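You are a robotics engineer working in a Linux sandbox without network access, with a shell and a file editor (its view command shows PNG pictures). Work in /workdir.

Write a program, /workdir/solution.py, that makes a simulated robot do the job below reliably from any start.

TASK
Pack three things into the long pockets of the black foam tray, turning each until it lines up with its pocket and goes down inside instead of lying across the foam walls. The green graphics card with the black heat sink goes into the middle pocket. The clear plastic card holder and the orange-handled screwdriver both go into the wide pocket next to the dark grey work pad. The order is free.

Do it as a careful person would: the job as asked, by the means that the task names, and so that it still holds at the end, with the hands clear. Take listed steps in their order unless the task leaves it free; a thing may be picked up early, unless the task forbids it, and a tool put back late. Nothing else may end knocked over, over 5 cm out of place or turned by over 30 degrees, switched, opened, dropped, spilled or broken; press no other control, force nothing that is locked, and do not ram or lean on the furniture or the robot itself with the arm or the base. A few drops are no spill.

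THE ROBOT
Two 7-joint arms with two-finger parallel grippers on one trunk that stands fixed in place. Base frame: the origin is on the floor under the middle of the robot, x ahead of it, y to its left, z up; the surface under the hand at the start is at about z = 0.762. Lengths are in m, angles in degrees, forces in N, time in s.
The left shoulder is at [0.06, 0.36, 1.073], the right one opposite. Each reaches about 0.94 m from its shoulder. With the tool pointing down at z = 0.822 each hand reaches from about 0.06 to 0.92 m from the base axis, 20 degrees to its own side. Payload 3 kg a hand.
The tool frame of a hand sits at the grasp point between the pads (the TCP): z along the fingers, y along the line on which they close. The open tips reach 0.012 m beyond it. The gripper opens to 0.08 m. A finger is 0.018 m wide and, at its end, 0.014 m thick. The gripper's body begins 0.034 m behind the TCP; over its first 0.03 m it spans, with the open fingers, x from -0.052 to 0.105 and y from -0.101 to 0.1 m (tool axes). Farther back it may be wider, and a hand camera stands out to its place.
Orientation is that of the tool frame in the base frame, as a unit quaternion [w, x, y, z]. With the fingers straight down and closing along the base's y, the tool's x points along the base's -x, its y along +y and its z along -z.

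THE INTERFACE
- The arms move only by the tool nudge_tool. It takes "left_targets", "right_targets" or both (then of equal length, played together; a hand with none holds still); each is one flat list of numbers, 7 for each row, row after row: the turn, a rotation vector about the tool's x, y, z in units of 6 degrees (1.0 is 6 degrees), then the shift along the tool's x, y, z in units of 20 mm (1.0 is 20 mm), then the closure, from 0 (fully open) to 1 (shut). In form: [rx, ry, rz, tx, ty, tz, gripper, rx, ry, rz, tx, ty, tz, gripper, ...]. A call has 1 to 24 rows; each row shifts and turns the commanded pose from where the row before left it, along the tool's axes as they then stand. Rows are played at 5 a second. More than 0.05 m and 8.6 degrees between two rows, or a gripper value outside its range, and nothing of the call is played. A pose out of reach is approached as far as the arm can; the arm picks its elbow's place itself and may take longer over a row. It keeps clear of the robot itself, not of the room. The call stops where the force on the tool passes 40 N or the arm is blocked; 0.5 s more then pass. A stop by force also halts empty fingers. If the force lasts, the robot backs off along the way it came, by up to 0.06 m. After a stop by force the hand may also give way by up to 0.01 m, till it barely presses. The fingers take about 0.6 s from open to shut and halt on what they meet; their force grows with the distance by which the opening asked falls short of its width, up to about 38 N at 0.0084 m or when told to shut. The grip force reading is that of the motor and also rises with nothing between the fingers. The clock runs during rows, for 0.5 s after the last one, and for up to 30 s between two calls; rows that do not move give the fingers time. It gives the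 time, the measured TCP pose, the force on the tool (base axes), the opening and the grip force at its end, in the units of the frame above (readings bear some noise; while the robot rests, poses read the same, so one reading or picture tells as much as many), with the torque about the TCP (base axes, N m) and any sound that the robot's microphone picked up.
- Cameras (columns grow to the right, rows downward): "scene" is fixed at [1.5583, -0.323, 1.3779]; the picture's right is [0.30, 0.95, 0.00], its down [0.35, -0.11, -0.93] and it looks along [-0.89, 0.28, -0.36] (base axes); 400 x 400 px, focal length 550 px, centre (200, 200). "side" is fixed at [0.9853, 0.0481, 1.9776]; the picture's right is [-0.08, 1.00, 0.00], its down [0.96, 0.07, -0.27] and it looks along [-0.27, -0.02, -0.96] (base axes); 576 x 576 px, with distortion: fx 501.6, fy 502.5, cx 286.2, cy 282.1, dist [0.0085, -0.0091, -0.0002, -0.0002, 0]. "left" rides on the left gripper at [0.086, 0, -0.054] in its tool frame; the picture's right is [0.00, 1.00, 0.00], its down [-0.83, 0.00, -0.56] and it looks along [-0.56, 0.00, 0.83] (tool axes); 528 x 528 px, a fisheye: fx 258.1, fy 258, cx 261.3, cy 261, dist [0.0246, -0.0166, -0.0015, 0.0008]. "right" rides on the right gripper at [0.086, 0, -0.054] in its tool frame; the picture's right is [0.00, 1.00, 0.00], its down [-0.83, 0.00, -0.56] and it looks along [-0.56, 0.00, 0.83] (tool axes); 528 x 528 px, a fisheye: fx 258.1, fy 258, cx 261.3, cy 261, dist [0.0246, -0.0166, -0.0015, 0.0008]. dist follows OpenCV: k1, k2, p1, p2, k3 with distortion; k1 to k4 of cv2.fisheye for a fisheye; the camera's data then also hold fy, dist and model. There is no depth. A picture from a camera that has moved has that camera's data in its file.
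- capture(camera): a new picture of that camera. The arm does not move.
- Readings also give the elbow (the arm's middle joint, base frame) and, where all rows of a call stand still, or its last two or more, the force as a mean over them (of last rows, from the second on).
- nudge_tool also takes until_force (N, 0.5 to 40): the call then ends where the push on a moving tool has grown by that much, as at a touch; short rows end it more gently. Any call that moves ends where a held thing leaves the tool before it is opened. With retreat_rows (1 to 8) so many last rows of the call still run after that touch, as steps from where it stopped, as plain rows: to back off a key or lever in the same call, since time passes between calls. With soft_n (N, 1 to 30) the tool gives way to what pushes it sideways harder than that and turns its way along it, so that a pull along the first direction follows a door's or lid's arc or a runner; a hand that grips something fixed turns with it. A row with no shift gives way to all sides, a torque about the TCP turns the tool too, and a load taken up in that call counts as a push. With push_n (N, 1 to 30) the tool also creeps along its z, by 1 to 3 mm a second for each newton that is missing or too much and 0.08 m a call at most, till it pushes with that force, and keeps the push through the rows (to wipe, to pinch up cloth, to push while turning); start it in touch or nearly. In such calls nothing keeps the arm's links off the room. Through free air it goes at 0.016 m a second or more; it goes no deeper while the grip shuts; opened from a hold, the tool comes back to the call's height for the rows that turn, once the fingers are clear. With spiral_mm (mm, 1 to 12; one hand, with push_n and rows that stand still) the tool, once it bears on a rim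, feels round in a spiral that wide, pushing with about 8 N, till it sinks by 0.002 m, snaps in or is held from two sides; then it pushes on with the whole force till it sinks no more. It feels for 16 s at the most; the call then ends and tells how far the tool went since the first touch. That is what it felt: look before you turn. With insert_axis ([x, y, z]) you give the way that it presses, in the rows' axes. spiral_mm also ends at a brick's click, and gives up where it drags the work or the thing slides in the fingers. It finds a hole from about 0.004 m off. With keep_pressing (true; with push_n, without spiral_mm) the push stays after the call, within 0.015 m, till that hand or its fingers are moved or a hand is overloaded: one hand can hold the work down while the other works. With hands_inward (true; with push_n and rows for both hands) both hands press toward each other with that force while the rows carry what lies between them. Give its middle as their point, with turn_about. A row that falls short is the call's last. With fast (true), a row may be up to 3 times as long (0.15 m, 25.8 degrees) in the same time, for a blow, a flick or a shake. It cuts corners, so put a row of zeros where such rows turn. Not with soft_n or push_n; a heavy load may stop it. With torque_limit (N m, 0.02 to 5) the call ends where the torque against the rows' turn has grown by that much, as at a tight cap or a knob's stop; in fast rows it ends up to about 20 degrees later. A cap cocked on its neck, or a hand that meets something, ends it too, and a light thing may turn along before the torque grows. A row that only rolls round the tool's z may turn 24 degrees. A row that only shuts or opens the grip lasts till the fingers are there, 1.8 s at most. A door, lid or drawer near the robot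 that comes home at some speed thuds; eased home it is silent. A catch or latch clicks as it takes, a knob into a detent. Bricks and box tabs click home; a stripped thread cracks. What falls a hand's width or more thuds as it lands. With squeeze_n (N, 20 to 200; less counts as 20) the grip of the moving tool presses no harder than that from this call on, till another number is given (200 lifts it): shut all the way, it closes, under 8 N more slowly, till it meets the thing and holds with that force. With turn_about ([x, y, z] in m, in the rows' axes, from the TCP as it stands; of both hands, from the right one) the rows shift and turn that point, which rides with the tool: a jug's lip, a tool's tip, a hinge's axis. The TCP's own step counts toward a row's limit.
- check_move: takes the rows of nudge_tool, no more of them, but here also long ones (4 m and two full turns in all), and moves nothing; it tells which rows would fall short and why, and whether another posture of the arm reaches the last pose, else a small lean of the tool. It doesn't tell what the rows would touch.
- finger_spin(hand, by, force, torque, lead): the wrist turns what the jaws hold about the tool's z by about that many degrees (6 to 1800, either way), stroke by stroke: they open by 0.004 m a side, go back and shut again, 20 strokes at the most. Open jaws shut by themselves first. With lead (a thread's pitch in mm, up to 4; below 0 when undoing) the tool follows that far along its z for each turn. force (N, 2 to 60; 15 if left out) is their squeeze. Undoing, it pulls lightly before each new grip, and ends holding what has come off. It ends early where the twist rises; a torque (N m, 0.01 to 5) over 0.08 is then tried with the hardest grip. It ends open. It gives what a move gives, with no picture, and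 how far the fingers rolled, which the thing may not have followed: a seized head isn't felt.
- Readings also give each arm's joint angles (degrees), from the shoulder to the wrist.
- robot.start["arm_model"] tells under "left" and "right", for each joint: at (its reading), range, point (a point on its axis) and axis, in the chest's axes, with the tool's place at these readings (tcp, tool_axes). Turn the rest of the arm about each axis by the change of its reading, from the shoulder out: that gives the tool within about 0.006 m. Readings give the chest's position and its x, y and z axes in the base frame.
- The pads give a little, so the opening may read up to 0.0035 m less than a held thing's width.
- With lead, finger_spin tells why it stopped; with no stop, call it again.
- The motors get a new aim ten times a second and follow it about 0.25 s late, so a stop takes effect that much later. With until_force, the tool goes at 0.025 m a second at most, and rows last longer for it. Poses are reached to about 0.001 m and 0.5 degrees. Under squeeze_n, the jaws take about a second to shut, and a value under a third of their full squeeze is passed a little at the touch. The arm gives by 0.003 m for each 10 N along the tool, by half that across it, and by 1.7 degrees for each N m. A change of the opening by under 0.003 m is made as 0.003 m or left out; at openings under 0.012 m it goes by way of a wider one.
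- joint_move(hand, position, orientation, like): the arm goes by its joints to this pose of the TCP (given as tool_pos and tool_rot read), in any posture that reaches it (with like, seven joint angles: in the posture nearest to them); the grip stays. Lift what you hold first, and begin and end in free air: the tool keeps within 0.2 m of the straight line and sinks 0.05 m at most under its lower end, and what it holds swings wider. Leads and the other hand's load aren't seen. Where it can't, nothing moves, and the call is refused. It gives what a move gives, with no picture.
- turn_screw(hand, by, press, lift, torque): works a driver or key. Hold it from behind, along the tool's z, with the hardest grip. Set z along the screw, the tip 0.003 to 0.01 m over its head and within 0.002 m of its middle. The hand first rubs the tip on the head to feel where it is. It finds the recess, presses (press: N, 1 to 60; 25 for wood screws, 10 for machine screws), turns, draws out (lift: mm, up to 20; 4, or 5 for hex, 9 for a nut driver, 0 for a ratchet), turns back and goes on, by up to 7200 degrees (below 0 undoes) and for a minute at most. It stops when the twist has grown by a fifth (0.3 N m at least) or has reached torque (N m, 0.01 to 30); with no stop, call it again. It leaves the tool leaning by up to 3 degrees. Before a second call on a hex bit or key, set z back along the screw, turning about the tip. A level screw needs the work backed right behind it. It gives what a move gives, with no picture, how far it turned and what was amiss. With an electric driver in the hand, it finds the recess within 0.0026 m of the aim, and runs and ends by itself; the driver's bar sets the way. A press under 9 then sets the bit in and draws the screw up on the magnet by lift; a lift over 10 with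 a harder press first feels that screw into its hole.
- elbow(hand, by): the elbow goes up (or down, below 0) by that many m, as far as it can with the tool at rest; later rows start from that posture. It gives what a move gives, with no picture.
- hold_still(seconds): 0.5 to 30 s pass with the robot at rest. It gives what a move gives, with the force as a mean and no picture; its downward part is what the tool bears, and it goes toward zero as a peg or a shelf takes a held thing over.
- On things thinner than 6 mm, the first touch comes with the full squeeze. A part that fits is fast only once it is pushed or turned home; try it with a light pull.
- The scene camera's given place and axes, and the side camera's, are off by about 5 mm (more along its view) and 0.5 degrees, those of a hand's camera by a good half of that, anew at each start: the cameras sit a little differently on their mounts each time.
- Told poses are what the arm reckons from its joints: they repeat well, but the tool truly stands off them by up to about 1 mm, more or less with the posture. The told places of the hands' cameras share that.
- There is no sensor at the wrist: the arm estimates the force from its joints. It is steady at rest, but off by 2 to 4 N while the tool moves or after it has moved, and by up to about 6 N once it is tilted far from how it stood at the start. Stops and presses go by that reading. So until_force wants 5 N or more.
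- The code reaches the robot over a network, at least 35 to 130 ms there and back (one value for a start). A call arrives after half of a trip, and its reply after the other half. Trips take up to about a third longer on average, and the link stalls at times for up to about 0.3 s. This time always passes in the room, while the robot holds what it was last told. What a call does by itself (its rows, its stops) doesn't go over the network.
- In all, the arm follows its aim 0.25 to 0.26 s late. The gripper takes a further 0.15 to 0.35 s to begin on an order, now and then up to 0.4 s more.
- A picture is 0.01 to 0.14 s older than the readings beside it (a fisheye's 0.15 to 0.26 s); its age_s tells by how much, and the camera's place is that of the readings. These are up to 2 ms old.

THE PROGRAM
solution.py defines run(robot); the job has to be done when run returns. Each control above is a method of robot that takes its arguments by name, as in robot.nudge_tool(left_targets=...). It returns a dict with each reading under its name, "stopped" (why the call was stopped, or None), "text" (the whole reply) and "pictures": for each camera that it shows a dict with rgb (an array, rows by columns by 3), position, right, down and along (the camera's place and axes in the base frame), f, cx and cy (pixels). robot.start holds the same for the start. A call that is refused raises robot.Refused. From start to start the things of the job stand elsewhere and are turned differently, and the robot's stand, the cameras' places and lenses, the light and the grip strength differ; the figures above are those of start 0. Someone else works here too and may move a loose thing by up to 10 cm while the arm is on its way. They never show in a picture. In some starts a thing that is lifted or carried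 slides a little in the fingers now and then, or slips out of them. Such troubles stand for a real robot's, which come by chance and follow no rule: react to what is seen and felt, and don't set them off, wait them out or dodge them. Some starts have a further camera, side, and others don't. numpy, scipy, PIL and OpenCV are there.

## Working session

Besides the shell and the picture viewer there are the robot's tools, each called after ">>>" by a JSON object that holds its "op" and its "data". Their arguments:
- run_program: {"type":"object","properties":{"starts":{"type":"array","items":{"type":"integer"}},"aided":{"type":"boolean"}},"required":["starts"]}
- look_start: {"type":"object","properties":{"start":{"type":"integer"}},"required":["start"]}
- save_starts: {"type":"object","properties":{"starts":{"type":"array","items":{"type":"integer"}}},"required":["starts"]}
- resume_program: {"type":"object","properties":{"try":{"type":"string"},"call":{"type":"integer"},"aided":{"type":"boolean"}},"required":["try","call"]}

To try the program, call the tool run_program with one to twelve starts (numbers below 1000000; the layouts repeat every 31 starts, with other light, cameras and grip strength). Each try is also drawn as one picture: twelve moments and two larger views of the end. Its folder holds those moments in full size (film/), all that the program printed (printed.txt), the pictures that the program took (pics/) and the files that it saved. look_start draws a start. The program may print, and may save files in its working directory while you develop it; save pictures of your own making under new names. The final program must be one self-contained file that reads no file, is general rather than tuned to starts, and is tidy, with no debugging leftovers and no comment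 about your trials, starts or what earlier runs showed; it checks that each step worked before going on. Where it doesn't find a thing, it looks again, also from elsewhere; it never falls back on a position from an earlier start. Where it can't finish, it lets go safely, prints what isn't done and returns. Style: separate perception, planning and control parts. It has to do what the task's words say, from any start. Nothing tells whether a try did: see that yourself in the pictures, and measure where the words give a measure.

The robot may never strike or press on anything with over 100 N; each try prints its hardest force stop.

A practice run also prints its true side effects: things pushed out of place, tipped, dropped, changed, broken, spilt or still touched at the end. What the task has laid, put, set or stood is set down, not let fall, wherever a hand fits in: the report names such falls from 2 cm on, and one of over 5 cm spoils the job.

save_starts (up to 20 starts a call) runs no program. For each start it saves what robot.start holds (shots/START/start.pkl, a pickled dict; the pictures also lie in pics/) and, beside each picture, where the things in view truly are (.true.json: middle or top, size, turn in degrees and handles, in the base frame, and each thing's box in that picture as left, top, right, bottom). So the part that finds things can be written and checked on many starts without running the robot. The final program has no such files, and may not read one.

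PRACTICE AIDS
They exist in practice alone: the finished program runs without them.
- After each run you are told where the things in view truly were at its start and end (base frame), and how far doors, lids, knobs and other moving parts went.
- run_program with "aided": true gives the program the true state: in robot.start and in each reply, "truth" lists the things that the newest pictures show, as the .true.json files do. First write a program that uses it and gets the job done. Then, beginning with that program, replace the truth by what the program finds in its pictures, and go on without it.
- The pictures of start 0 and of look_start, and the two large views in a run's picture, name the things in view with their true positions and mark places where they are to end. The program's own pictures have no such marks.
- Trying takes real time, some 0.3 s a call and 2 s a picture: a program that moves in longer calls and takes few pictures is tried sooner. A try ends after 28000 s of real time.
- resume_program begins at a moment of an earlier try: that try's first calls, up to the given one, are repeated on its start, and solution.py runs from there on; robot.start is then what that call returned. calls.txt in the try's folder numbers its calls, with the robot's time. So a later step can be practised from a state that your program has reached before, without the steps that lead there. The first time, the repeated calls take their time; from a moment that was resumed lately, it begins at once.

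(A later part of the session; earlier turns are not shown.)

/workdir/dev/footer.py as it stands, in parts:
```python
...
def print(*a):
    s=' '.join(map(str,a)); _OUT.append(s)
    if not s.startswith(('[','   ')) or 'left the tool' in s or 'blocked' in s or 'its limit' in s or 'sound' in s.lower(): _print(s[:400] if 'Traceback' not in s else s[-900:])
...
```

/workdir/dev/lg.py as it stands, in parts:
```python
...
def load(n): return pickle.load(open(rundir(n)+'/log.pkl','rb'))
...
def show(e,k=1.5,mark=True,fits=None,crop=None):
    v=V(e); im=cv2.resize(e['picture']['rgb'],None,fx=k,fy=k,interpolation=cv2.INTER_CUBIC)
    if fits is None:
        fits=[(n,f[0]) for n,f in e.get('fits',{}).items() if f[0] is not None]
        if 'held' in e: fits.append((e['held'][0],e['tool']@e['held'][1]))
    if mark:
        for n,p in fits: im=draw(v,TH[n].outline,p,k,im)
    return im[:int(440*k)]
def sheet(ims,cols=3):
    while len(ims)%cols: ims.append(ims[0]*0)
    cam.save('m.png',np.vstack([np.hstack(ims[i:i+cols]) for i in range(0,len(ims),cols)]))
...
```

>>> {"op": "run_program", "data": {"starts": [24,25,5,28,29], "aided": true}}

```text
start 24: the program ran to its end; ended at 243 s after 103 calls; force stops 0; side effects: none; picture: runs/012_start24/film.png
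truly, at the start (base frame, m): graphics card middle [0.689, 0.092, 0.77], turned -135.0 degrees; foam tray cable pocket top [0.852, -0.423, 0.777], turned -135.0 degrees; cross screwdriver middle [0.975, -0.164, 0.871], turned -47.0 degrees; foam tray screw pocket top [0.953, -0.322, 0.777], turned -135.0 degrees; clear card holder middle [0.801, 0.216, 0.784], turned 21.0 degrees; side panel middle [0.705, -0.464, 0.935], turned 45.0 degrees
truly, at the end (base frame, m): graphics card middle [0.715, -0.3, 0.788], turned 136.0 degrees; foam tray cable pocket top [0.852, -0.423, 0.777], turned -135.0 degrees; cross screwdriver middle [0.87, -0.24, 0.79], turned -41.0 degrees; foam tray screw pocket top [0.953, -0.322, 0.777], turned -135.0 degrees; clear card holder middle [0.922, -0.278, 0.811], turned -141.0 degrees; side panel middle [0.705, -0.464, 0.935], turned 45.0 degrees
truly, parts that move: fan rotor turns from 0 (shut) to 360 (open) degrees: -0 at the start, -0 to -0 on the way, -0 at the end; processor fan rotor turns from 0 (shut) to 360 (open) degrees: -0 at the start, -0 to -0 on the way, -0 at the end; power supply fan rotor turns from 0 (shut) to 360 (open) degrees: 0 at the start, 0 to 0 on the way, 0 at the end
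All three things are packed.
time 243.4 calls 103 cpu 42

start 25: the program ran to its end; ended at 312 s after 128 calls; force stops 1, the hardest at 40 N; side effects: none; picture: runs/012_start25/film.png
truly, at the start (base frame, m): graphics card middle [0.689, 0.092, 0.77], turned -135.0 degrees; foam tray cable pocket top [0.852, -0.423, 0.777], turned -135.0 degrees; cross screwdriver middle [0.975, -0.164, 0.871], turned -47.0 degrees; foam tray screw pocket top [0.953, -0.322, 0.777], turned -135.0 degrees; clear card holder middle [0.766, 0.239, 0.784], turned -131.0 degrees; side panel middle [0.705, -0.464, 0.935], turned 45.0 degrees; wide drive power plug middle [0.749, -0.341, 0.78], turned 52.0 degrees
truly, at the end (base frame, m): graphics card middle [0.714, -0.299, 0.788], turned 135.0 degrees; foam tray cable pocket top [0.852, -0.423, 0.777], turned -135.0 degrees; cross screwdriver middle [0.886, -0.225, 0.79], turned -35.0 degrees; foam tray screw pocket top [0.953, -0.322, 0.777], turned -135.0 degrees; clear card holder middle [0.915, -0.29, 0.805], turned -134.0 degrees; side panel middle [0.705, -0.464, 0.935], turned 45.0 degrees
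truly, parts that move: fan rotor turns from 0 (shut) to 360 (open) degrees: -0 at the start, -0 to -0 on the way, -0 at the end; processor fan rotor turns from 0 (shut) to 360 (open) degrees: -0 at the start, -0 to -0 on the way, -0 at the end
   stop c45: in row 5 (right hand): the force on the tool passed its limit at 40 N (t F [-3.6, 1.4, 1.2] w 0.0275 z 0.8305
Trouble with the card holder: it is no longer where it was.
   stop c99: in row 7 (right hand): the held thing left the tool; the commanded pose  F [-0.7, 2.3, 0.9] w 0.0 z 0.8244
Trouble with the card holder: it has slipped.
All three things are packed.
time 311.9 calls 128 cpu 52

start 5: the program ran to its end; ended at 221 s after 89 calls; force stops 0; side effects: none; picture: runs/012_start5/film.png
truly, at the start (base frame, m): graphics card middle [0.689, 0.092, 0.77], turned -135.0 degrees; foam tray cable pocket top [0.852, -0.423, 0.777], turned -135.0 degrees; cross screwdriver middle [0.975, -0.164, 0.871], turned -47.0 degrees; foam tray screw pocket top [0.953, -0.322, 0.777], turned -135.0 degrees; clear card holder middle [0.838, 0.205, 0.784], turned -26.0 degrees; side panel middle [0.705, -0.464, 0.935], turned 45.0 degrees; card slot cover middle [1.0, -0.017, 0.921], turned -132.0 degrees; wide drive power plug middle [0.749, -0.341, 0.78], turned 52.0 degrees
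truly, at the end (base frame, m): graphics card middle [0.726, -0.302, 0.788], turned 113.0 degrees; foam tray cable pocket top [0.852, -0.423, 0.777], turned -135.0 degrees; cross screwdriver middle [0.88, -0.236, 0.789], turned -47.0 degrees; foam tray screw pocket top [0.953, -0.322, 0.777], turned -135.0 degrees; clear card holder middle [0.929, -0.281, 0.81], turned -136.0 degrees; side panel middle [0.705, -0.464, 0.935], turned 45.0 degrees
truly, parts that move: fan rotor turns from 0 (shut) to 360 (open) degrees: -0 at the start, -0 to -0 on the way, -0 at the end; processor fan rotor turns from 0 (shut) to 360 (open) degrees: -0 at the start, -0 to -0 on the way, -0 at the end; power supply fan rotor turns from 0 (shut) to 360 (open) degrees: 0 at the start, 0 to 0 on the way, 0 at the end
All three things are packed.
time 220.7 calls 89 cpu 37

start 28: the program ran to its end; ended at 231 s after 93 calls; force stops 0; side effects: none; picture: runs/012_start28/film.png
truly, at the start (base frame, m): graphics card middle [0.654, 0.128, 0.77], turned -135.0 degrees; foam tray cable pocket top [0.816, -0.388, 0.777], turned -135.0 degrees; cross screwdriver middle [0.94, -0.129, 0.871], turned -47.0 degrees; foam tray screw pocket top [0.918, -0.286, 0.777], turned -135.0 degrees; clear card holder middle [0.817, 0.195, 0.784], turned -12.0 degrees; side panel middle [0.67, -0.429, 0.935], turned 45.0 degrees
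truly, at the end (base frame, m): graphics card middle [0.683, -0.268, 0.788], turned 113.0 degrees; foam tray cable pocket top [0.816, -0.388, 0.777], turned -135.0 degrees; cross screwdriver middle [0.841, -0.203, 0.79], turned -44.0 degrees; foam tray screw pocket top [0.918, -0.286, 0.777], turned -135.0 degrees; clear card holder middle [0.885, -0.25, 0.811], turned -140.0 degrees; side panel middle [0.67, -0.429, 0.935], turned 45.0 degrees
truly, parts that move: fan rotor turns from 0 (shut) to 360 (open) degrees: -0 at the start, -0 to -0 on the way, -0 at the end; processor fan rotor turns from 0 (shut) to 360 (open) degrees: -0 at the start, -0 to -0 on the way, -0 at the end
All three things are packed.
time 230.6 calls 93 cpu 43

start 29: the program ran to its end; ended at 372 s after 170 calls; force stops 0; side effects: none; picture: runs/012_start29/film.png
truly, at the start (base frame, m): graphics card middle [0.654, 0.128, 0.77], turned -135.0 degrees; foam tray cable pocket top [0.816, -0.388, 0.777], turned -135.0 degrees; cross screwdriver middle [0.94, -0.128, 0.871], turned -47.0 degrees; foam tray screw pocket top [0.918, -0.286, 0.777], turned -135.0 degrees; clear card holder middle [0.782, 0.182, 0.784], turned 65.0 degrees; side panel middle [0.67, -0.429, 0.935], turned 45.0 degrees; wide drive power plug middle [0.713, -0.306, 0.78], turned 52.0 degrees; drive power cable middle [0.765, -0.354, 0.779]; data plug middle [0.779, -0.294, 0.78], turned 50.0 degrees; narrow supply plug middle [0.817, -0.363, 0.78], turned -46.0 degrees
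truly, at the end (base frame, m): graphics card middle [0.677, -0.259, 0.788], turned 135.0 degrees; foam tray cable pocket top [0.816, -0.388, 0.777], turned -135.0 degrees; cross screwdriver middle [0.843, -0.193, 0.79], turned -50.0 degrees; foam tray screw pocket top [0.918, -0.286, 0.777], turned -135.0 degrees; clear card holder middle [0.887, -0.241, 0.811], turned -137.0 degrees; side panel middle [0.67, -0.429, 0.935], turned 45.0 degrees
truly, parts that move: fan rotor turns from 0 (shut) to 360 (open) degrees: -0 at the start, -0 to -0 on the way, -0 at the end; processor fan rotor turns from 0 (shut) to 360 (open) degrees: -0 at the start, -0 to -0 on the way, -0 at the end; power supply fan rotor turns from 0 (shut) to 360 (open) degrees: 0 at the start, 0 to 0 on the way, 0 at the end
   stop c58: in row 9 (left hand): the held thing left the tool; the commanded pose i F [-0.2, -0.8, -0.2] w 0.0366 z 0.8137
Trouble with the card holder: it has slipped.
   stop c71: in row 6 (left hand): the held thing left the tool; the commanded pose i F [0.4, 0.3, -1.8] w 0.0089 z 0.8016
Trouble with the card holder: it has slipped.
   stop c85: in row 9 (left hand): the held thing left the tool; the commanded pose i F [-0.2, 0.2, -1.1] w 0.0366 z 0.817
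Trouble with the card holder: it has slipped.
   stop c120: in row 5 (right hand): the held thing left the tool; the commanded pose  F [0.1, -0.9, -0.9] w 0.0 z 0.9183
Trouble with the card holder: it has slipped.
Trouble with the card holder: it does not sit in the fingers as it should.
All three things are packed.
time 372.1 calls 170 cpu 68
```

```bash
cd /workdir && cat runs/012_start25/trace.txt | cut -c1-260 | sed -n 1,70p
```

```text
[0s c0] find_tray: [761.0, -130.6, 0.0] ypr[-44.8, 0.0, 0.0] (2.5)
[0s c0] sight: graphics card True [-209.1, 105.1, 762.0] ypr[0.6, 0.0, 0.0] [0.54, 0.41, 0.4, 0.34, 0.34, 0.32, 0.54, 0.42] (2.3)
[0s c0] sight: screwdriver True [105.5, 118.4, 881.3] ypr[-33.9, -11.4, -0.0] [0.32, 0.28, 0.22, 0.26, 0.25, 0.25, 0.56, 0.32] (1.5)
[0s c0] sight: card holder True [-258.3, 265.4, 762.0] ypr[2.9, 0.0, 0.0] [0.59, 0.58, 0.58, 0.42, 0.59, 0.35, 0.34, 0.33, 0.32, 0.41, 0.41, 0.39, 0.59, 0.59] (5.3)
[16s] elbow left pred [-1.0, -53.0, -12.0, 148.0, -10.0, 84.0, -8.0] real [-2.0, -53.0, -12.0, 149.0, -10.0, 84.0, -8.0] sw 17 -> [-11.0, -52.0, -5.0, 149.0, -4.0, 83.0, -14.0] sw 7 dt 1.2 moved 0.4
[24s c6] look: #0 right tool [116.3, -84.6, 988.9] ypr[14.7, -0.0, 0.1] q [4.0, 37.0, 5.0, 76.0, -3.0, 66.0, 38.0] (0.0)
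[24s c6] tray_offset: [2.1, 1.6, 0.0] ypr[-1.0, 0.0, 0.0] sc 0.67 (0.1)
[24s c6] sight: graphics card False [-212.9, 100.0, 762.0] ypr[1.6, 0.0, 0.0] [0.16, 0.17, 0.16, 0.09, 0.18, 0.11, 0.23, 0.26, 0.0, 0.0] (0.3)
[24s c6] sight: screwdriver True [108.9, 131.0, 873.1] ypr[-2.8, 2.5, 0.0] [0.81, 0.81, 0.81, 0.52, 0.53, 0.45, 0.83, 0.83, 0.81, 0.83, 0.85] (0.3)
[24s c6] sight: card holder False [-264.8, 259.4, 762.0] ypr[3.9, 0.0, 0.0] [0.0, 0.0] (0.1)
[24s c6] plan_transfer: right cost 4.7 grasp [45.0, -3.0, 18.0] ypr[0.0, 8.0, 0.0] open 0.062 spot None (1.5)
[30s c9] look: #1 right tool [-158.7, 97.6, 839.0] ypr[1.4, 7.8, -0.1] q [26.0, 64.0, 7.0, 52.0, 1.0, 66.0, 74.0] (0.0)
[30s c9] sight: graphics card True [-213.1, 100.3, 762.0] ypr[0.6, 0.0, 0.0] [0.55, 0.3, 0.56, 0.56, 0.17, 0.55, 0.55, 0.55, 0.55, 0.55] (0.6)
[30s c9] plan_transfer: right cost 3.2 grasp [45.0, -3.0, 18.0] ypr[0.0, 8.0, 0.0] open 0.062 spot None (0.2)
[36s c11] creep: True short 0.4 F [-1.4, 0.9, 0.4] w 0.062 (0.0)
[38s c12] shut: w 0.0457 (0.0)
[42s c14] look: #2 right tool [-159.9, 96.9, 839.0] ypr[0.4, 8.2, -0.1] q [26.0, 63.0, 7.0, 54.0, 2.0, 66.0, 74.0] (0.0)
[42s c14] check_held: graphics card change [0.6, 1.4, 1.0] ypr[0.0, -0.7, 0.0] [0.64, 0.64, 0.64] w 0.0457 (0.2)
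[54s] elbow right pred [-21.0, 33.0, 32.0, 96.0, -9.0, 64.0, -122.0] real [-22.0, 34.0, 33.0, 96.0, -10.0, 64.0, -122.0] sw 18 -> [-15.0, 32.0, 25.0, 96.0, -4.0, 63.0, -125.0] sw 13 dt 1.1 moved 0.3
[56s c20] look: #3 right tool [50.4, -143.1, 937.6] ypr[-179.6, -12.0, 1.6] q [-15.0, 32.0, 25.0, 96.0, -4.0, 63.0, -125.0] (0.0)
[56s c20] check_held: graphics card change [-0.1, -0.6, -0.5] ypr[0.0, -1.6, 0.0] [0.56, 0.52, 0.51] w 0.0455 (0.2)
[56s c20] rims_offset: 1.0 (0.0)
[62s c24] plan_descent: cost 2.6 thing [87.2, -151.6, 807.1] ypr[-177.8, -17.8, 7.6] tool [49.1, -146.9, 837.9] ypr[-176.4, -7.6, 7.3] swing 0 (0.0)
[69s c26] creep: True short 1.1 F [-2.4, 0.3, 0.5] w 0.0455 (0.0)
[76s c30] look: #4 right tool [46.1, -147.4, 935.5] ypr[-176.3, -7.4, 8.1] q [-12.0, 32.0, 24.0, 95.0, -12.0, 67.0, -123.0] (0.0)
[76s c30] sight: graphics card True [82.2, -152.1, 777.0] ypr[-179.0, 0.0, 0.0] [0.47, 0.22, 0.52, 0.25, 0.22, 0.15, 0.6, 0.59, 0.53, 0.59, 0.61] (0.6)
[76s c30] plan_transfer: right cost 12.0 grasp [-36.7, -1.8, 8.0] ypr[171.9, 50.2, -20.6] open 0.043 spot None (2.7)
[88s c35] look: #5 right tool [25.5, 119.1, 920.5] ypr[169.9, 47.7, -19.7] q [25.0, 60.0, -0.0, 58.0, -61.0, 47.0, -70.0] (0.0)
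[88s c35] sight: screwdriver True [104.2, 130.6, 873.1] ypr[-2.2, 2.5, 0.0] [0.6, 0.49, 0.61, 0.36, 0.6, 0.35, 0.62, 0.74, 0.71, 0.62] (0.4)
[88s c35] plan_transfer: right cost 9.6 grasp [-31.7, -1.8, 8.0] ypr[171.9, 50.2, -20.6] open 0.043 spot None (0.5)
[94s c37] creep: True short 0.4 F [-2.2, 0.1, 0.6] w 0.0425 (0.0)
[96s c38] shut: w 0.028 (0.0)
[99s c40] look: #6 right tool [26.0, 118.2, 918.9] ypr[169.9, 47.2, -19.8] q [25.0, 60.0, -0.0, 58.0, -60.0, 46.0, -70.0] (0.0)
[99s c40] check_held: screwdriver change [0.6, -0.2, 0.8] ypr[-0.2, 2.3, 0.2] [0.5, 0.49, 0.49] w 0.0278 (0.1)
[102s c42] look: #7 right tool [60.9, 0.6, 927.8] ypr[-179.8, 39.2, 0.4] q [17.0, 43.0, 3.0, 82.0, -53.0, 50.0, -82.0] (0.0)
[102s c42] check_held: screwdriver change [-1.2, -0.1, 0.3] ypr[0.3, 1.5, -0.3] [0.59, 0.58, 0.6] w 0.0278 (0.1)
[102s c42] rims_offset: 1.2 (0.0)
[103s c43] plan_descent: cost 1.2 thing [91.0, -0.4, 813.6] ypr[-0.2, 10.4, -0.5] tool [60.8, -0.5, 828.7] ypr[-179.9, 11.5, 0.4] swing 26 (0.0)
   stop c45: in row 5 (right hand): the force on the tool passed its limit at 40 N (t F [-3.6, 1.4, 1.2] w 0.0275 z 0.8305
[110s c45] creep: True short 1.6 F [-3.6, 1.4, 1.2] w 0.0275 (0.0)
[118s c49] look: #8 right tool [57.9, -0.5, 926.2] ypr[179.9, 15.0, 0.4] q [4.0, 47.0, 18.0, 73.0, -32.0, 58.0, -102.0] (0.0)
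[118s c49] sight: screwdriver True [89.4, 4.4, 792.6] ypr[13.7, 2.5, 0.0] [0.52, 0.35, 0.46, 0.52, 0.12, 0.3, 0.55, 0.55, 0.5, 0.55, 0.53] (0.4)
[118s c49] plan_transfer: left cost 9.0 grasp [-29.0, -8.0, 35.0] ypr[-90.0, 0.0, 0.0] open 0.045 spot [-229.8, 122.6, 762.0] ypr[0.0, 0.0, 0.0] (1.8)
[136s c55] look: #9 left tool [-293.6, 249.8, 857.0] ypr[-86.0, 0.1, -0.1] q [8.0, 39.0, 1.0, 95.0, -1.0, 47.0, -122.0] (0.0)
[136s c55] sight: card holder True [-264.5, 264.0, 762.0] ypr[4.4, 0.0, 0.0] [0.86, 0.35, 0.49, 0.37, 0.42, 0.86, 0.34, 0.31, 0.24, 0.33, 0.28, 0.32, 0.88, 0.88, 0.86, 0.88] (1.0)
[136s c55] plan_transfer: left cost 7.6 grasp [-29.0, -8.0, 35.0] ypr[-90.0, 0.0, 0.0] open 0.045 spot [-229.8, 122.6, 762.0] ypr[0.0, 0.0, 0.0] (0.3)
[142s c57] creep: True short 0.7 F [-0.1, 0.5, -0.3] w 0.045 (0.0)
[143s c58] shut: w 0.0195 (0.0)
[147s c60] look: #10 left tool [-293.4, 254.8, 857.7] ypr[-85.4, 0.0, -0.1] q [9.0, 39.0, -0.0, 94.0, -0.0, 47.0, -122.0] (0.0)
[147s c60] check_held: card holder change [-1.1, 0.2, 0.6] ypr[-0.0, -0.4, -0.0] [0.75, 0.75, 0.75] w 0.0195 (0.2)
[150s c61] plan_descent: cost 0.0 thing [-229.8, 122.6, 762.0] ypr[0.0, 0.0, 0.0] tool [-258.9, 115.7, 798.6] ypr[-90.0, 0.4, 0.0] swing None (0.0)
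[154s c62] creep: True short 0.5 F [0.2, 0.1, -0.6] w 0.0195 (0.0)
[160s c66] look: #11 left tool [-259.3, 116.8, 859.0] ypr[-90.2, 0.4, 0.3] q [18.0, 32.0, 3.0, 106.0, -3.0, 42.0, -114.0] (0.0)
[160s c66] sight: card holder True [-229.9, 124.2, 762.0] ypr[-0.4, 0.0, 0.0] [0.87, 0.42, 0.87, 0.4, 0.48, 0.38, 0.35, 0.27, 0.27, 0.33, 0.36, 0.33, 0.88, 0.88, 0.87, 0.88] (0.9)
[160s c66] plan_transfer: right cost 5.7 grasp [-29.0, -8.0, 35.0] ypr[90.0, 0.0, 0.0] open 0.045 spot None (2.4)
[174s] elbow right pred [21.0, 66.0, 35.0, 54.0, -35.0, 69.0, 7.0] real [22.0, 66.0, 33.0, 54.0, -33.0, 68.0, 7.0] sw 30 -> [36.0, 61.0, 5.0, 55.0, -5.0, 65.0, -3.0] sw 4 dt 1.5 moved 1.0
[177s c71] look: #12 right tool [-257.4, 117.4, 855.1] ypr[89.7, 0.2, -0.2] q [36.0, 61.0, 5.0, 55.0, -5.0, 65.0, -3.0] (0.0)
[177s c71] sight: card holder False [-229.9, 124.2, 762.0] ypr[-0.4, 0.0, 0.0] [0.2, 0.23, 0.26, 0.22, 0.2, 0.25, 0.31, 0.24, 0.25, 0.2, 0.1, 0.13, 0.33, 0.31, 0.1, 0.11] (1.0)
Trouble with the card holder: it is no longer where it was.
[181s c74] look: #13 right tool [-230.5, 107.6, 948.4] ypr[90.2, -0.1, 0.3] q [34.0, 53.0, 6.0, 56.0, -4.0, 71.0, -6.0] (0.0)
[181s c74] sight: card holder True [-271.3, 208.2, 762.0] ypr[-5.5, 0.0, 0.0] [0.61, 0.32, 0.61, 0.29, 0.28, 0.33, 0.33, 0.27, 0.26, 0.27, 0.27, 0.22, 0.61, 0.61, 0.1, 0.1] (0.9)
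[181s c74] plan_transfer: left cost 9.0 grasp [-29.0, -8.0, 35.0] ypr[-90.0, 0.0, 0.0] open 0.045 spot [-229.8, 122.6, 762.0] ypr[0.0, 0.0, 0.0] (2.4)
[189s] elbow right pred [6.0, -55.0, -13.0, 149.0, -11.0, 85.0, -0.0] real [6.0, -55.0, -13.0, 150.0, -11.0, 85.0, 0.0] sw 20 -> [1.0, -54.0, -9.0, 150.0, -7.0, 84.0, -4.0] sw 14 dt 1.1 moved 0.7
[197s c79] look: #14 left tool [-301.1, 201.2, 856.7] ypr[-95.7, -0.5, -0.2] q [14.0, 34.0, -2.0, 104.0, 2.0, 43.0, -130.0] (0.0)
[197s c79] sight: card holder True [-270.7, 212.7, 762.0] ypr[-5.1, 0.0, 0.0] [0.87, 0.87, 0.87, 0.42, 0.41, 0.87, 0.35, 0.21, 0.23, 0.34, 0.34, 0.34, 0.88, 0.88, 0.87, 0.88] (0.8)
[197s c79] plan_transfer: left cost 7.7 grasp [-29.0, -8.0, 35.0] ypr[-90.0, 0.0, 0.0] open 0.045 spot [-229.8, 122.6, 762.0] ypr[0.0, 0.0, 0.0] (0.4)
[204s c81] creep: True short 1.1 F [1.6, 0.6, 0.0] w 0.045 (0.0)
[205s c82] shut: w 0.0195 (0.0)
[209s c84] look: #15 left tool [-300.3, 208.0, 857.1] ypr[-95.2, -0.1, 0.3] q [14.0, 34.0, -2.0, 103.0, 2.0, 43.0, -131.0] (0.0)
[209s c84] check_held: card holder change [-0.7, 0.5, 1.0] ypr[-0.0, -0.2, 0.0] [0.72, 0.72, 0.72] w 0.0195 (0.2)
```

```bash
cd /workdir && cat runs/012_start5/trace.txt | cut -c1-260 | sed -n 1,30p; ls runs/012_start5
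```

```text
[0s c0] find_tray: [763.2, -134.6, 0.0] ypr[-44.7, 0.0, 0.0] (2.4)
[0s c0] sight: graphics card True [-210.4, 107.4, 762.0] ypr[-1.5, 0.0, 0.0] [0.47, 0.17, 0.26, 0.37, 0.26, 0.27, 0.47, 0.38] (2.5)
[0s c0] sight: screwdriver True [112.7, 130.5, 873.1] ypr[-4.9, 2.5, 0.0] [0.65, 0.52, 0.47, 0.5, 0.45, 0.47, 0.7, 0.52] (1.7)
[0s c0] sight: card holder True [-186.0, 291.6, 762.0] ypr[109.4, 0.0, 0.0] [0.56, 0.07, 0.07, 0.39, 0.0, 0.32, 0.36, 0.09, 0.0, 0.04, 0.0, 0.0, 0.56, 0.39] (5.3)
[16s] elbow left pred [-2.0, -52.0, -11.0, 149.0, -9.0, 83.0, -8.0] real [-3.0, -53.0, -11.0, 149.0, -9.0, 83.0, -9.0] sw 16 -> [-16.0, -51.0, -2.0, 149.0, -1.0, 82.0, -17.0] sw 3 dt 1.1 moved 0.6
[22s c5] look: #0 right tool [114.7, -83.3, 989.1] ypr[15.2, 0.0, -0.2] q [5.0, 38.0, 2.0, 76.0, -2.0, 67.0, 37.0] (0.0)
[22s c5] tray_offset: [0.2, 0.5, 0.0] ypr[-0.4, 0.0, 0.0] sc 0.62 (0.1)
[22s c5] sight: graphics card False [-211.3, 105.5, 762.0] ypr[-1.1, 0.0, 0.0] [0.2, 0.18, 0.17, 0.18, 0.19, 0.17, 0.2, 0.2, 0.0, 0.0] (0.4)
[22s c5] sight: screwdriver True [105.8, 129.4, 873.1] ypr[-2.8, 2.5, 0.0] [0.81, 0.52, 0.53, 0.43, 0.81, 0.81, 0.84, 0.82, 0.81, 0.82] (0.3)
[22s c5] sight: card holder False [-188.2, 289.9, 762.0] ypr[109.8, 0.0, 0.0] [0.1, 0.1, 0.08, 0.08, 0.11, 0.17, 0.14, 0.18, 0.14, 0.08, 0.05, 0.06, 0.17, 0.18, 0.0, 0.0] (0.4)
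[22s c5] plan_transfer: right cost 4.6 grasp [45.0, -3.0, 18.0] ypr[0.0, 8.0, 0.0] open 0.062 spot None (1.4)
[29s c8] look: #1 right tool [-158.7, 102.7, 840.1] ypr[-1.1, 8.2, 0.1] q [27.0, 63.0, 6.0, 54.0, 3.0, 65.0, 74.0] (0.0)
[29s c8] sight: graphics card True [-213.6, 106.1, 762.0] ypr[0.2, 0.0, 0.0] [0.56, 0.34, 0.56, 0.56, 0.34, 0.27, 0.56, 0.56, 0.56, 0.56] (0.5)
[29s c8] plan_transfer: right cost 3.3 grasp [45.0, -3.0, 18.0] ypr[0.0, 8.0, 0.0] open 0.062 spot None (0.2)
[35s c10] creep: True short 0.2 F [-0.2, -0.4, 0.5] w 0.0621 (0.0)
[36s c11] shut: w 0.0456 (0.0)
[40s c13] look: #2 right tool [-161.4, 104.6, 839.5] ypr[0.2, 7.8, -0.1] q [28.0, 64.0, 5.0, 52.0, 3.0, 66.0, 74.0] (0.0)
[40s c13] check_held: graphics card change [-1.5, -0.2, 0.3] ypr[0.0, -0.4, 0.0] [0.51, 0.5, 0.49] w 0.0456 (0.2)
[52s] elbow right pred [-20.0, 33.0, 30.0, 96.0, -7.0, 64.0, -126.0] real [-21.0, 33.0, 32.0, 97.0, -8.0, 64.0, -125.0] sw 17 -> [-14.0, 31.0, 23.0, 97.0, -2.0, 63.0, -129.0] sw 12 dt 1.1 moved 0.3
[53s c19] look: #3 right tool [48.2, -141.7, 937.1] ypr[-177.8, -12.8, 0.6] q [-14.0, 31.0, 23.0, 97.0, -2.0, 63.0, -129.0] (0.0)
[53s c19] check_held: graphics card change [-1.4, -0.2, 0.6] ypr[0.0, 0.4, 0.0] [0.52, 0.52, 0.52] w 0.0456 (0.1)
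[53s c19] rims_offset: 5.3 (0.0)
[62s c22] plan_descent: cost 2.5 thing [89.7, -151.4, 806.9] ypr[179.5, -18.6, 6.7] tool [55.7, -146.2, 838.2] ypr[-179.5, -10.7, 6.4] swing 0 (0.0)
[68s c24] creep: True short 0.6 F [0.5, -0.3, 2.0] w 0.0457 (0.0)
[76s c28] look: #4 right tool [58.0, -143.5, 936.6] ypr[-179.6, -11.0, 6.3] q [-11.0, 34.0, 22.0, 91.0, -8.0, 69.0, -124.0] (0.0)
[76s c28] sight: graphics card True [95.9, -145.1, 777.0] ypr[176.6, 0.0, 0.0] [0.46, 0.35, 0.13, 0.46, 0.47, 0.12, 0.48, 0.48, 0.44, 0.48, 0.51] (0.5)
[76s c28] plan_transfer: right cost 11.4 grasp [-31.6, -1.8, 8.0] ypr[179.3, 43.5, -18.1] open 0.043 spot None (2.7)
[86s c33] look: #5 right tool [38.8, 114.9, 926.1] ypr[176.8, 41.2, -18.0] q [22.0, 58.0, 1.0, 61.0, -52.0, 39.0, -81.0] (0.0)
[86s c33] sight: screwdriver True [109.3, 130.6, 873.1] ypr[-2.4, 2.5, -0.0] [0.55, 0.68, 0.67, 0.44, 0.27, 0.33, 0.63, 0.71, 0.68, 0.6] (0.4)
[86s c33] plan_transfer: right cost 10.6 grasp [-36.6, -1.8, 8.0] ypr[179.3, 43.5, -18.1] open 0.043 spot None (0.4)
calls.txt
film
film.png
log.pkl
pics
printed.txt
solution.py
trace.txt
```

View /workdir/runs/012_start5/film.png

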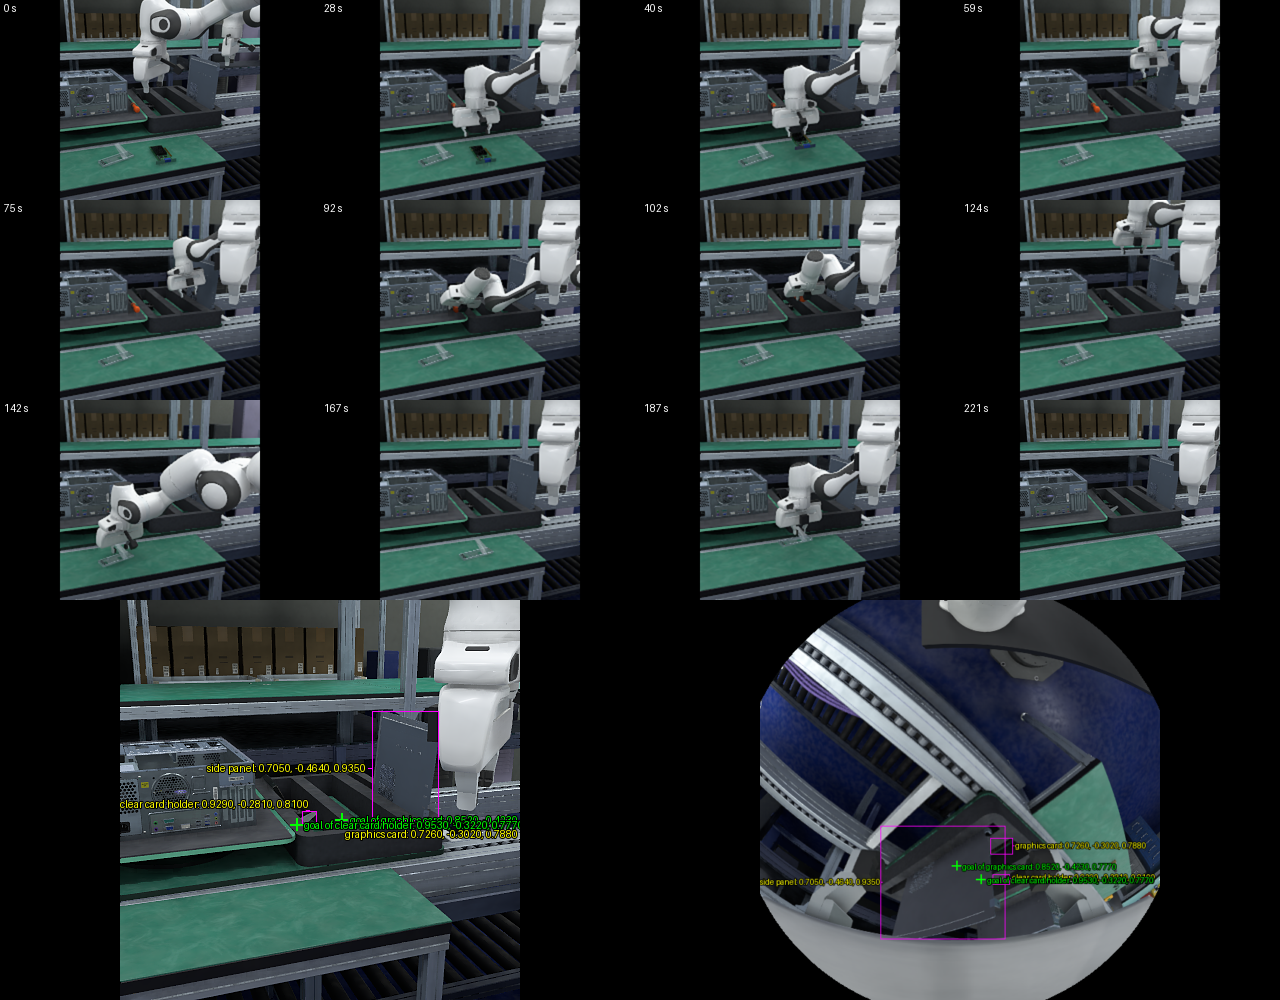

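```bash
cd /workdir/dev && python - <<'E'
from lg import *
for r in ('12.5','12.28','12.24'):
    L=load(r); print(r,len(L))
    for i in (0,4,len(L)-1):
        t=L[i]['truth']
        if t:
            tt=t if isinstance(t,list) else t.get('things',t)
            for x in tt:
                if 'graphics' in str(x.get('name')): print(i,x)
ims=[]
for r in ('12.5','12.28','12.24'):
    L=load(r)
    for i in (4,len(L)-1):
        ims.append(show(L[i],1.25,False))
sheet([ims[i] for i in (0,2,4,1,3,5)])
E
```

```text
12.5 17
0 {'name': 'graphics card', 'centre': [0.689, 0.092, 0.77], 'size': [0.015, 0.156, 0.085], 'yaw': -135.0, 'tilt': 89, 'foot_top_z': [0.761, 0.778]}
4 {'name': 'graphics card', 'centre': [0.726, -0.302, 0.788], 'size': [0.015, 0.156, 0.085], 'yaw': 113.0, 'tilt': 89, 'foot_top_z': [0.776, 0.8]}
16 {'name': 'graphics card', 'centre': [0.726, -0.302, 0.788], 'size': [0.015, 0.156, 0.085], 'yaw': 113.0, 'tilt': 89, 'foot_top_z': [0.776, 0.8]}
12.28 18
0 {'name': 'graphics card', 'centre': [0.654, 0.128, 0.77], 'size': [0.015, 0.156, 0.085], 'yaw': -135.0, 'tilt': 89, 'foot_top_z': [0.761, 0.778]}
4 {'name': 'graphics card', 'centre': [0.683, -0.268, 0.788], 'size': [0.015, 0.156, 0.085], 'yaw': 113.0, 'tilt': 89, 'foot_top_z': [0.776, 0.8]}
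17 {'name': 'graphics card', 'centre': [0.683, -0.268, 0.788], 'size': [0.015, 0.156, 0.085], 'yaw': 113.0, 'tilt': 89, 'foot_top_z': [0.776, 0.8]}
12.24 20
0 {'name': 'graphics card', 'centre': [0.689, 0.092, 0.77], 'size': [0.015, 0.156, 0.085], 'yaw': -135.0, 'tilt': 89, 'foot_top_z': [0.761, 0.778]}
4 {'name': 'graphics card', 'centre': [0.715, -0.3, 0.788], 'size': [0.015, 0.156, 0.085], 'yaw': 136.0, 'tilt': 90, 'foot_top_z': [0.776, 0.799]}
19 {'name': 'graphics card', 'centre': [0.715, -0.3, 0.788], 'size': [0.015, 0.156, 0.085], 'yaw': 136.0, 'tilt': 90, 'foot_top_z': [0.776, 0.799]}
```

View /workdir/dev/m.png

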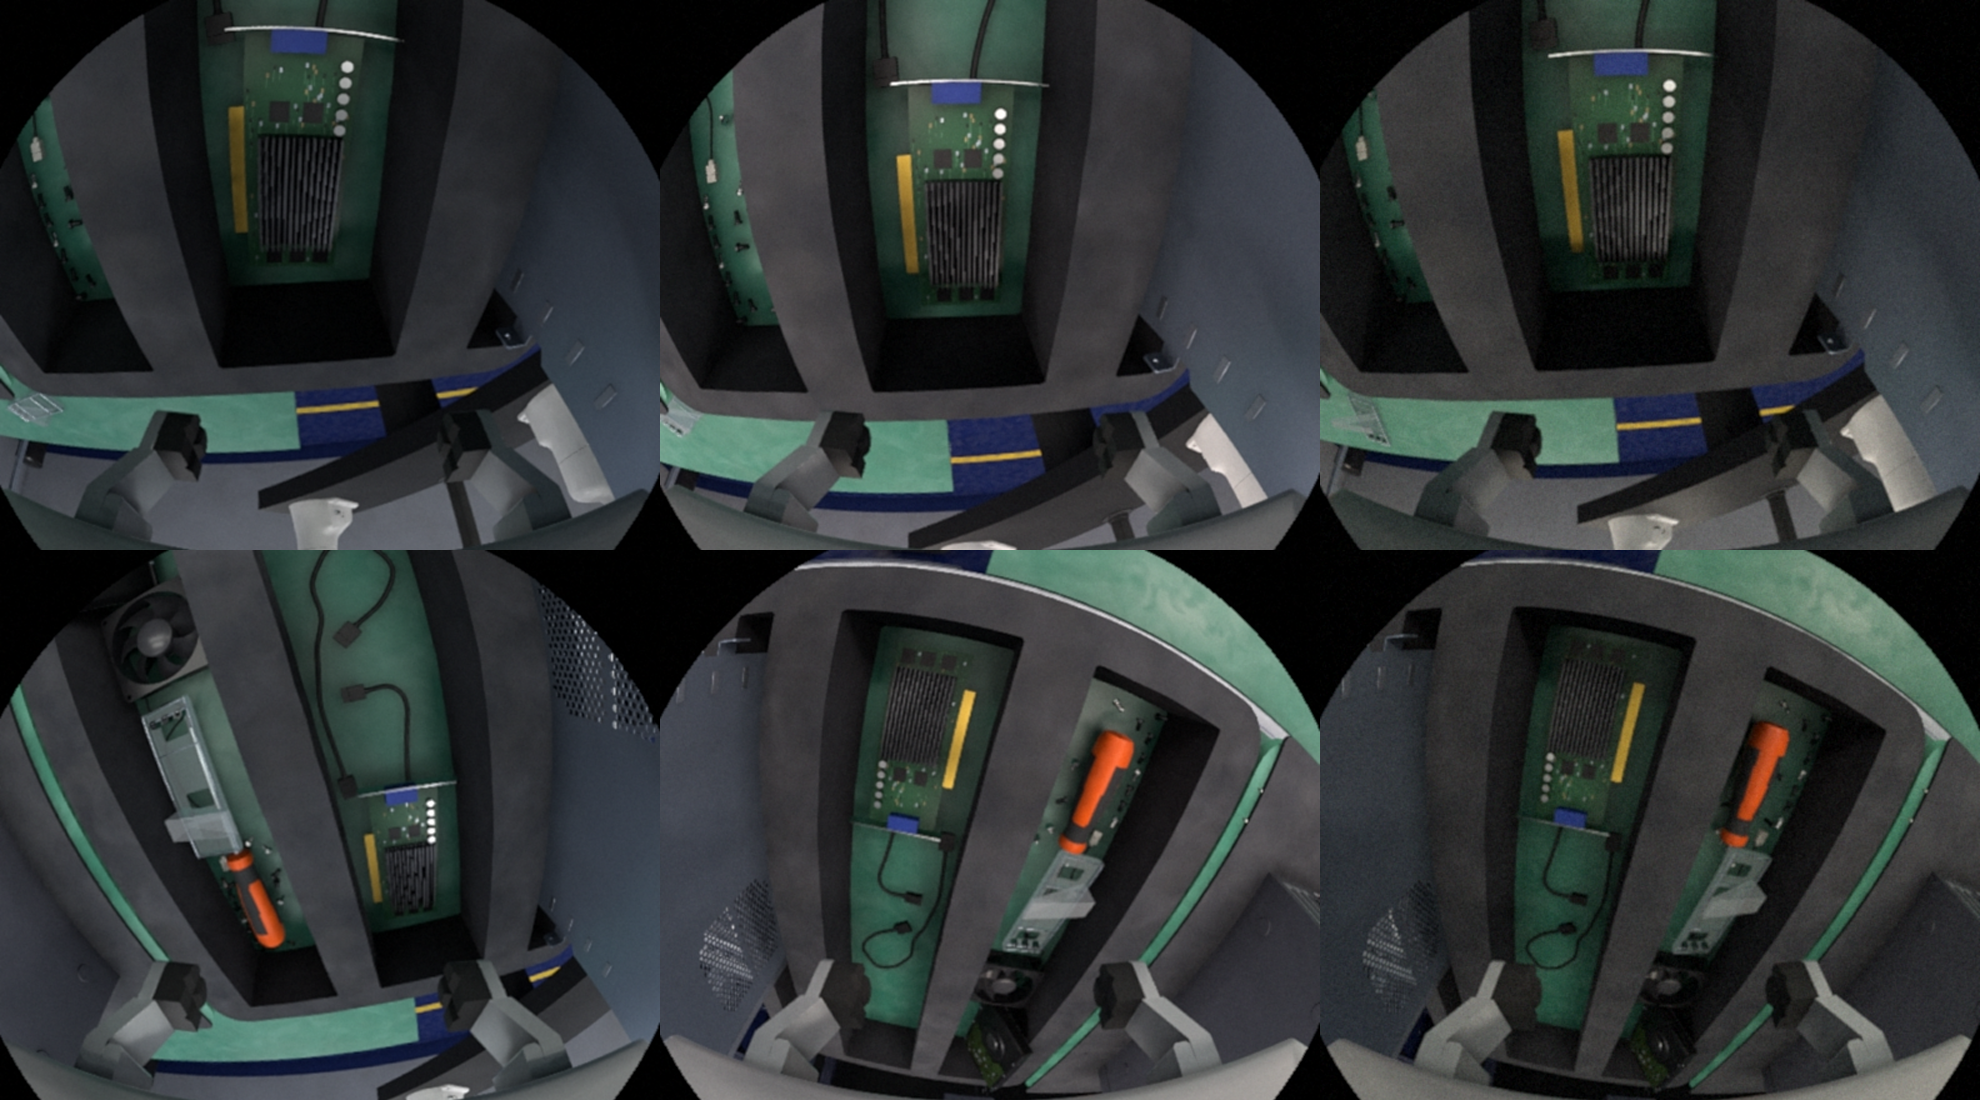

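```bash
cd /workdir && sed -n 40,52p runs/012_start25/calls.txt | cut -c1-700; cat runs/012_start25/printed.txt | cut -c1-400; cd dev; python lg.py 12.25:6,7,8,0n
```

```text
40 99.3 s capture
41 101.7 s nudge_tool
42 101.9 s capture
43 103.3 s nudge_tool
44 108.7 s nudge_tool
45 110.3 s nudge_tool
46 111.3 s nudge_tool
47 116.4 s nudge_tool
48 118.1 s nudge_tool
49 118.2 s capture
50 123.1 s nudge_tool
51 128.3 s nudge_tool
52 129.3 s elbow
   stop c45: in row 5 (right hand): the force on the tool passed its limit at 40 N (t F [-3.6, 1.4, 1.2] w 0.0275 z 0.8305
Trouble with the card holder: it is no longer where it was.
   stop c99: in row 7 (right hand): the held thing left the tool; the commanded pose  F [-0.7, 2.3, 0.9] w 0.0 z 0.8244
Trouble with the card holder: it has slipped.
All three things are packed.
time 311.9 calls 128 cpu 52
```

View /workdir/dev/m.png

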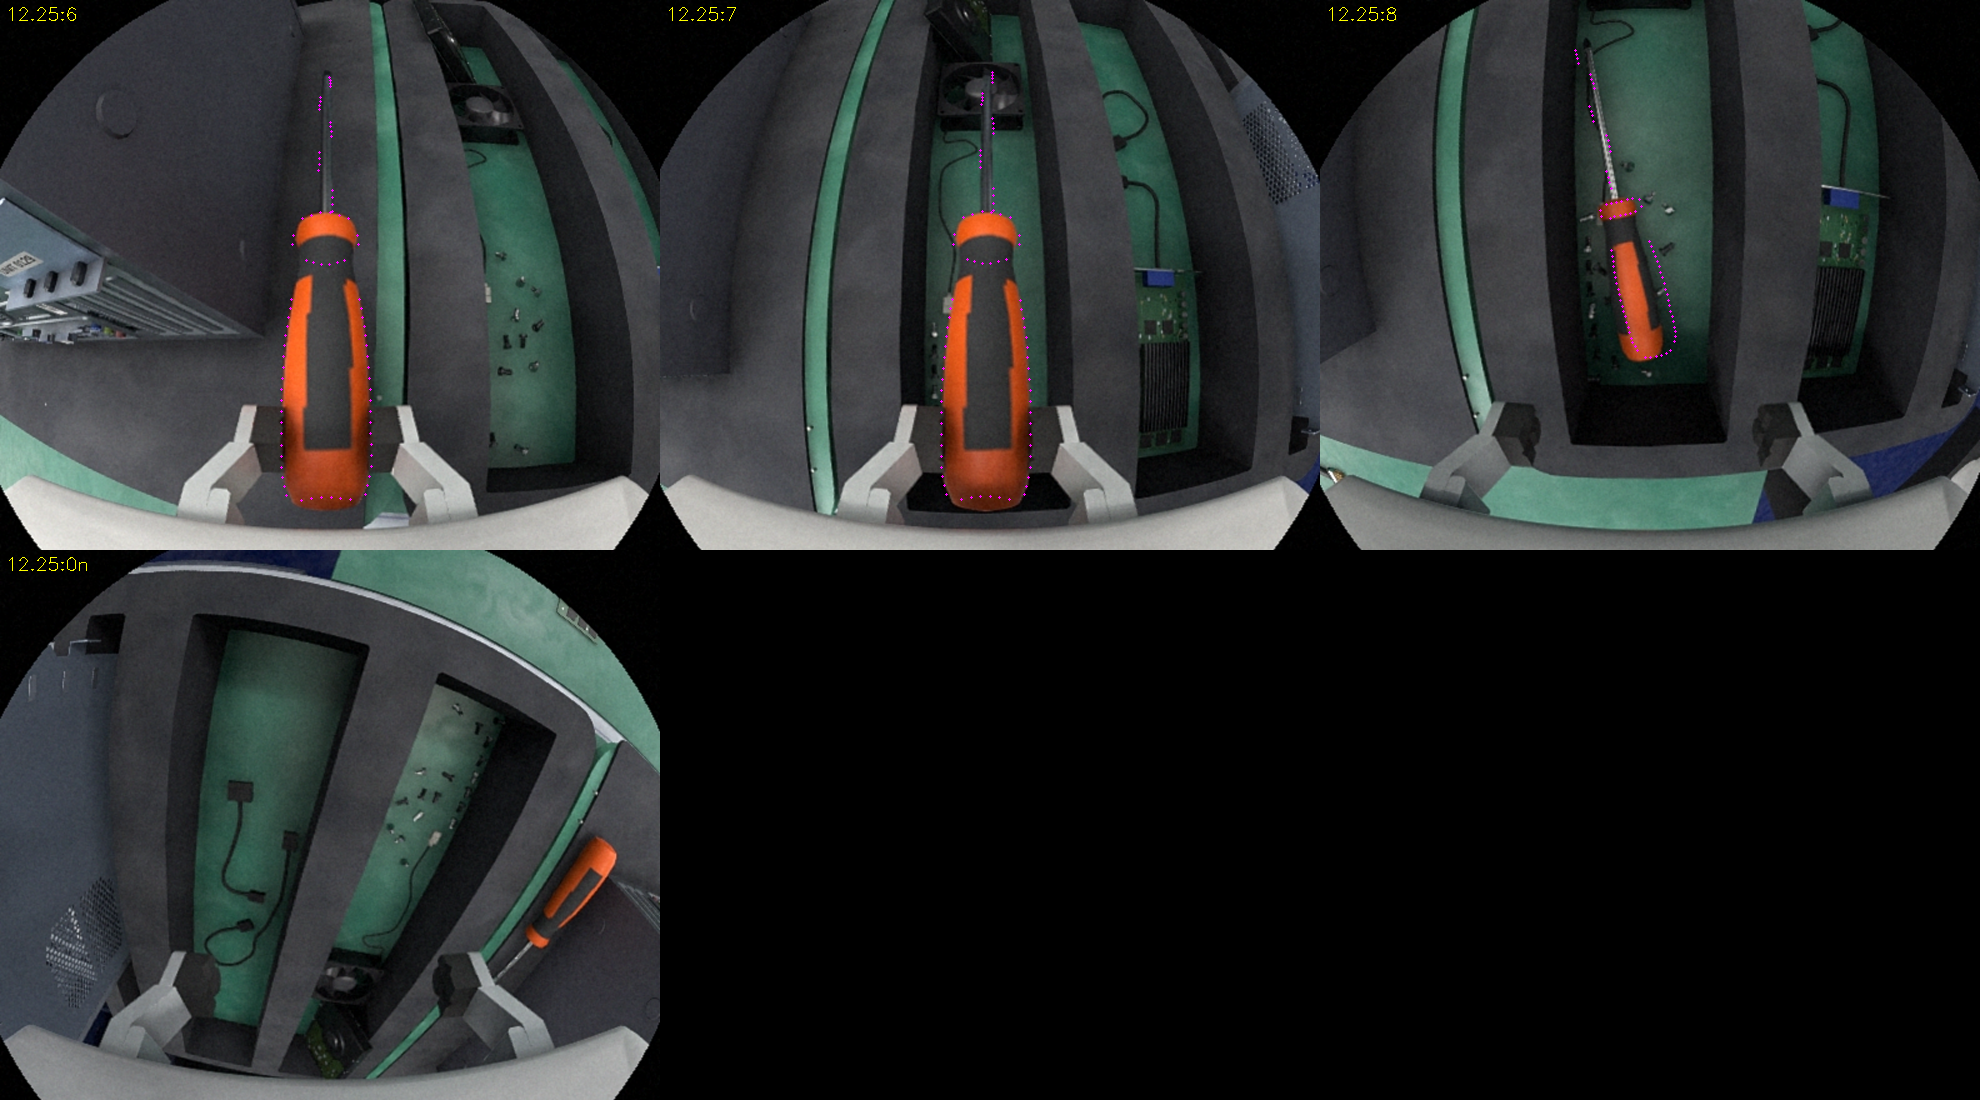

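```bash
cd /workdir && cat > solution.py <<'E'
def run(robot):
    print(robot.start["text"])
E
```

```text
(no output)
```

>>> {"op": "resume_program", "data": {"try": "012_start25", "call": 45, "aided": true}}

```text
start 25: the program ran to its end; ended at 110 s after 0 calls; force stops 1, the hardest at 40 N; side effects: screwdriver is still touched; picture: runs/013_start25/film.png
truly, at the start (base frame, m): graphics card middle [0.689, 0.092, 0.77], turned -135.0 degrees; foam tray cable pocket top [0.852, -0.423, 0.777], turned -135.0 degrees; cross screwdriver middle [0.975, -0.164, 0.871], turned -47.0 degrees; foam tray screw pocket top [0.953, -0.322, 0.777], turned -135.0 degrees; clear card holder middle [0.766, 0.239, 0.784], turned -131.0 degrees; side panel middle [0.705, -0.464, 0.935], turned 45.0 degrees; wide drive power plug middle [0.749, -0.341, 0.78], turned 52.0 degrees
truly, at the end (base frame, m): graphics card middle [0.714, -0.299, 0.788], turned 135.0 degrees; foam tray cable pocket top [0.852, -0.423, 0.777], turned -135.0 degrees; cross screwdriver middle [0.872, -0.239, 0.802], turned -46.0 degrees; foam tray screw pocket top [0.953, -0.322, 0.777], turned -135.0 degrees; clear card holder middle [0.766, 0.239, 0.784], turned -131.0 degrees; fan screw middle [0.838, -0.149, 0.78], turned -136.0 degrees; fan screw middle [0.826, -0.138, 0.78], turned -148.0 degrees; fan screw middle [0.85, -0.16, 0.78], turned -129.0 degrees; fan screw middle [0.83, -0.22, 0.78], turned 171.0 degrees; fan screw middle [0.861, -0.171, 0.78], turned -137.0 degrees; fan screw middle [0.873, -0.184, 0.78], turned -135.0 degrees; fan plug middle [0.878, -0.205, 0.78], turned 42.0 degrees; case screw middle [0.85, -0.241, 0.78], turned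 -96.0 degrees; case screw middle [0.891, -0.243, 0.78], turned -76.0 degrees; fan lead middle [0.95, -0.277, 0.778]; wide drive power plug middle [0.749, -0.341, 0.78], turned 52.0 degrees
truly, parts that move: fan rotor turns from 0 (shut) to 360 (open) degrees: -0 at the start, -0 to -0 on the way, -0 at the end; processor fan rotor turns from 0 (shut) to 360 (open) degrees: -0 at the start, -0 to -0 on the way, -0 at the end; power supply fan rotor turns from 0 (shut) to 360 (open) degrees: 0 at the start, 0 to 0 on the way, 0 at the end
time_s: 110.3
left_tool_pos: [0.3297, 0.4493, 1.1596]
left_tool_rot: [0.0, 0.0, 1.0, 0.001]
left_contact_force: [1.3, -0.5, -2.2]
left_ft_torque: [-0.02, 0.1, 0.07]
left_width: 0.08
left_grip_force: 0.1
left_joint angles: [-10.9, -51.6, -5.2, 148.8, -4.3, 82.7, -13.6]
left_elbow: [-0.1338, 0.3301, 1.334]
right_tool_pos: [0.8074, -0.1724, 0.8305]
right_tool_rot: [0.051, 0.914, -0.383, 0.121]
right_contact_force: [-3.6, 1.4, 1.2]
right_ft_torque: [-0.07, -0.14, -0.01]
right_width: 0.0275
right_grip_force: 24.0
right_joint angles: [5.3, 55.5, 15.8, 72.3, -34.5, 50.4, -99.2]
right_elbow: [0.3621, -0.3091, 1.186]
right joints allow a turn about the tool's z of: [250.0, -120.0]
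chest position: [-0.0002, -0.0002, 1.0728]
chest axes: [[1.0, 0.0, 0.0001], [0.0, 1.0, 0.0], [-0.0001, 0.0, 1.0]]
stops so far: 1, the hardest at 40 N
stopped in row 5 (right hand): the force on the tool passed its limit at 40 N (the readings are from after the stop); the commanded pose is now the measured one
```

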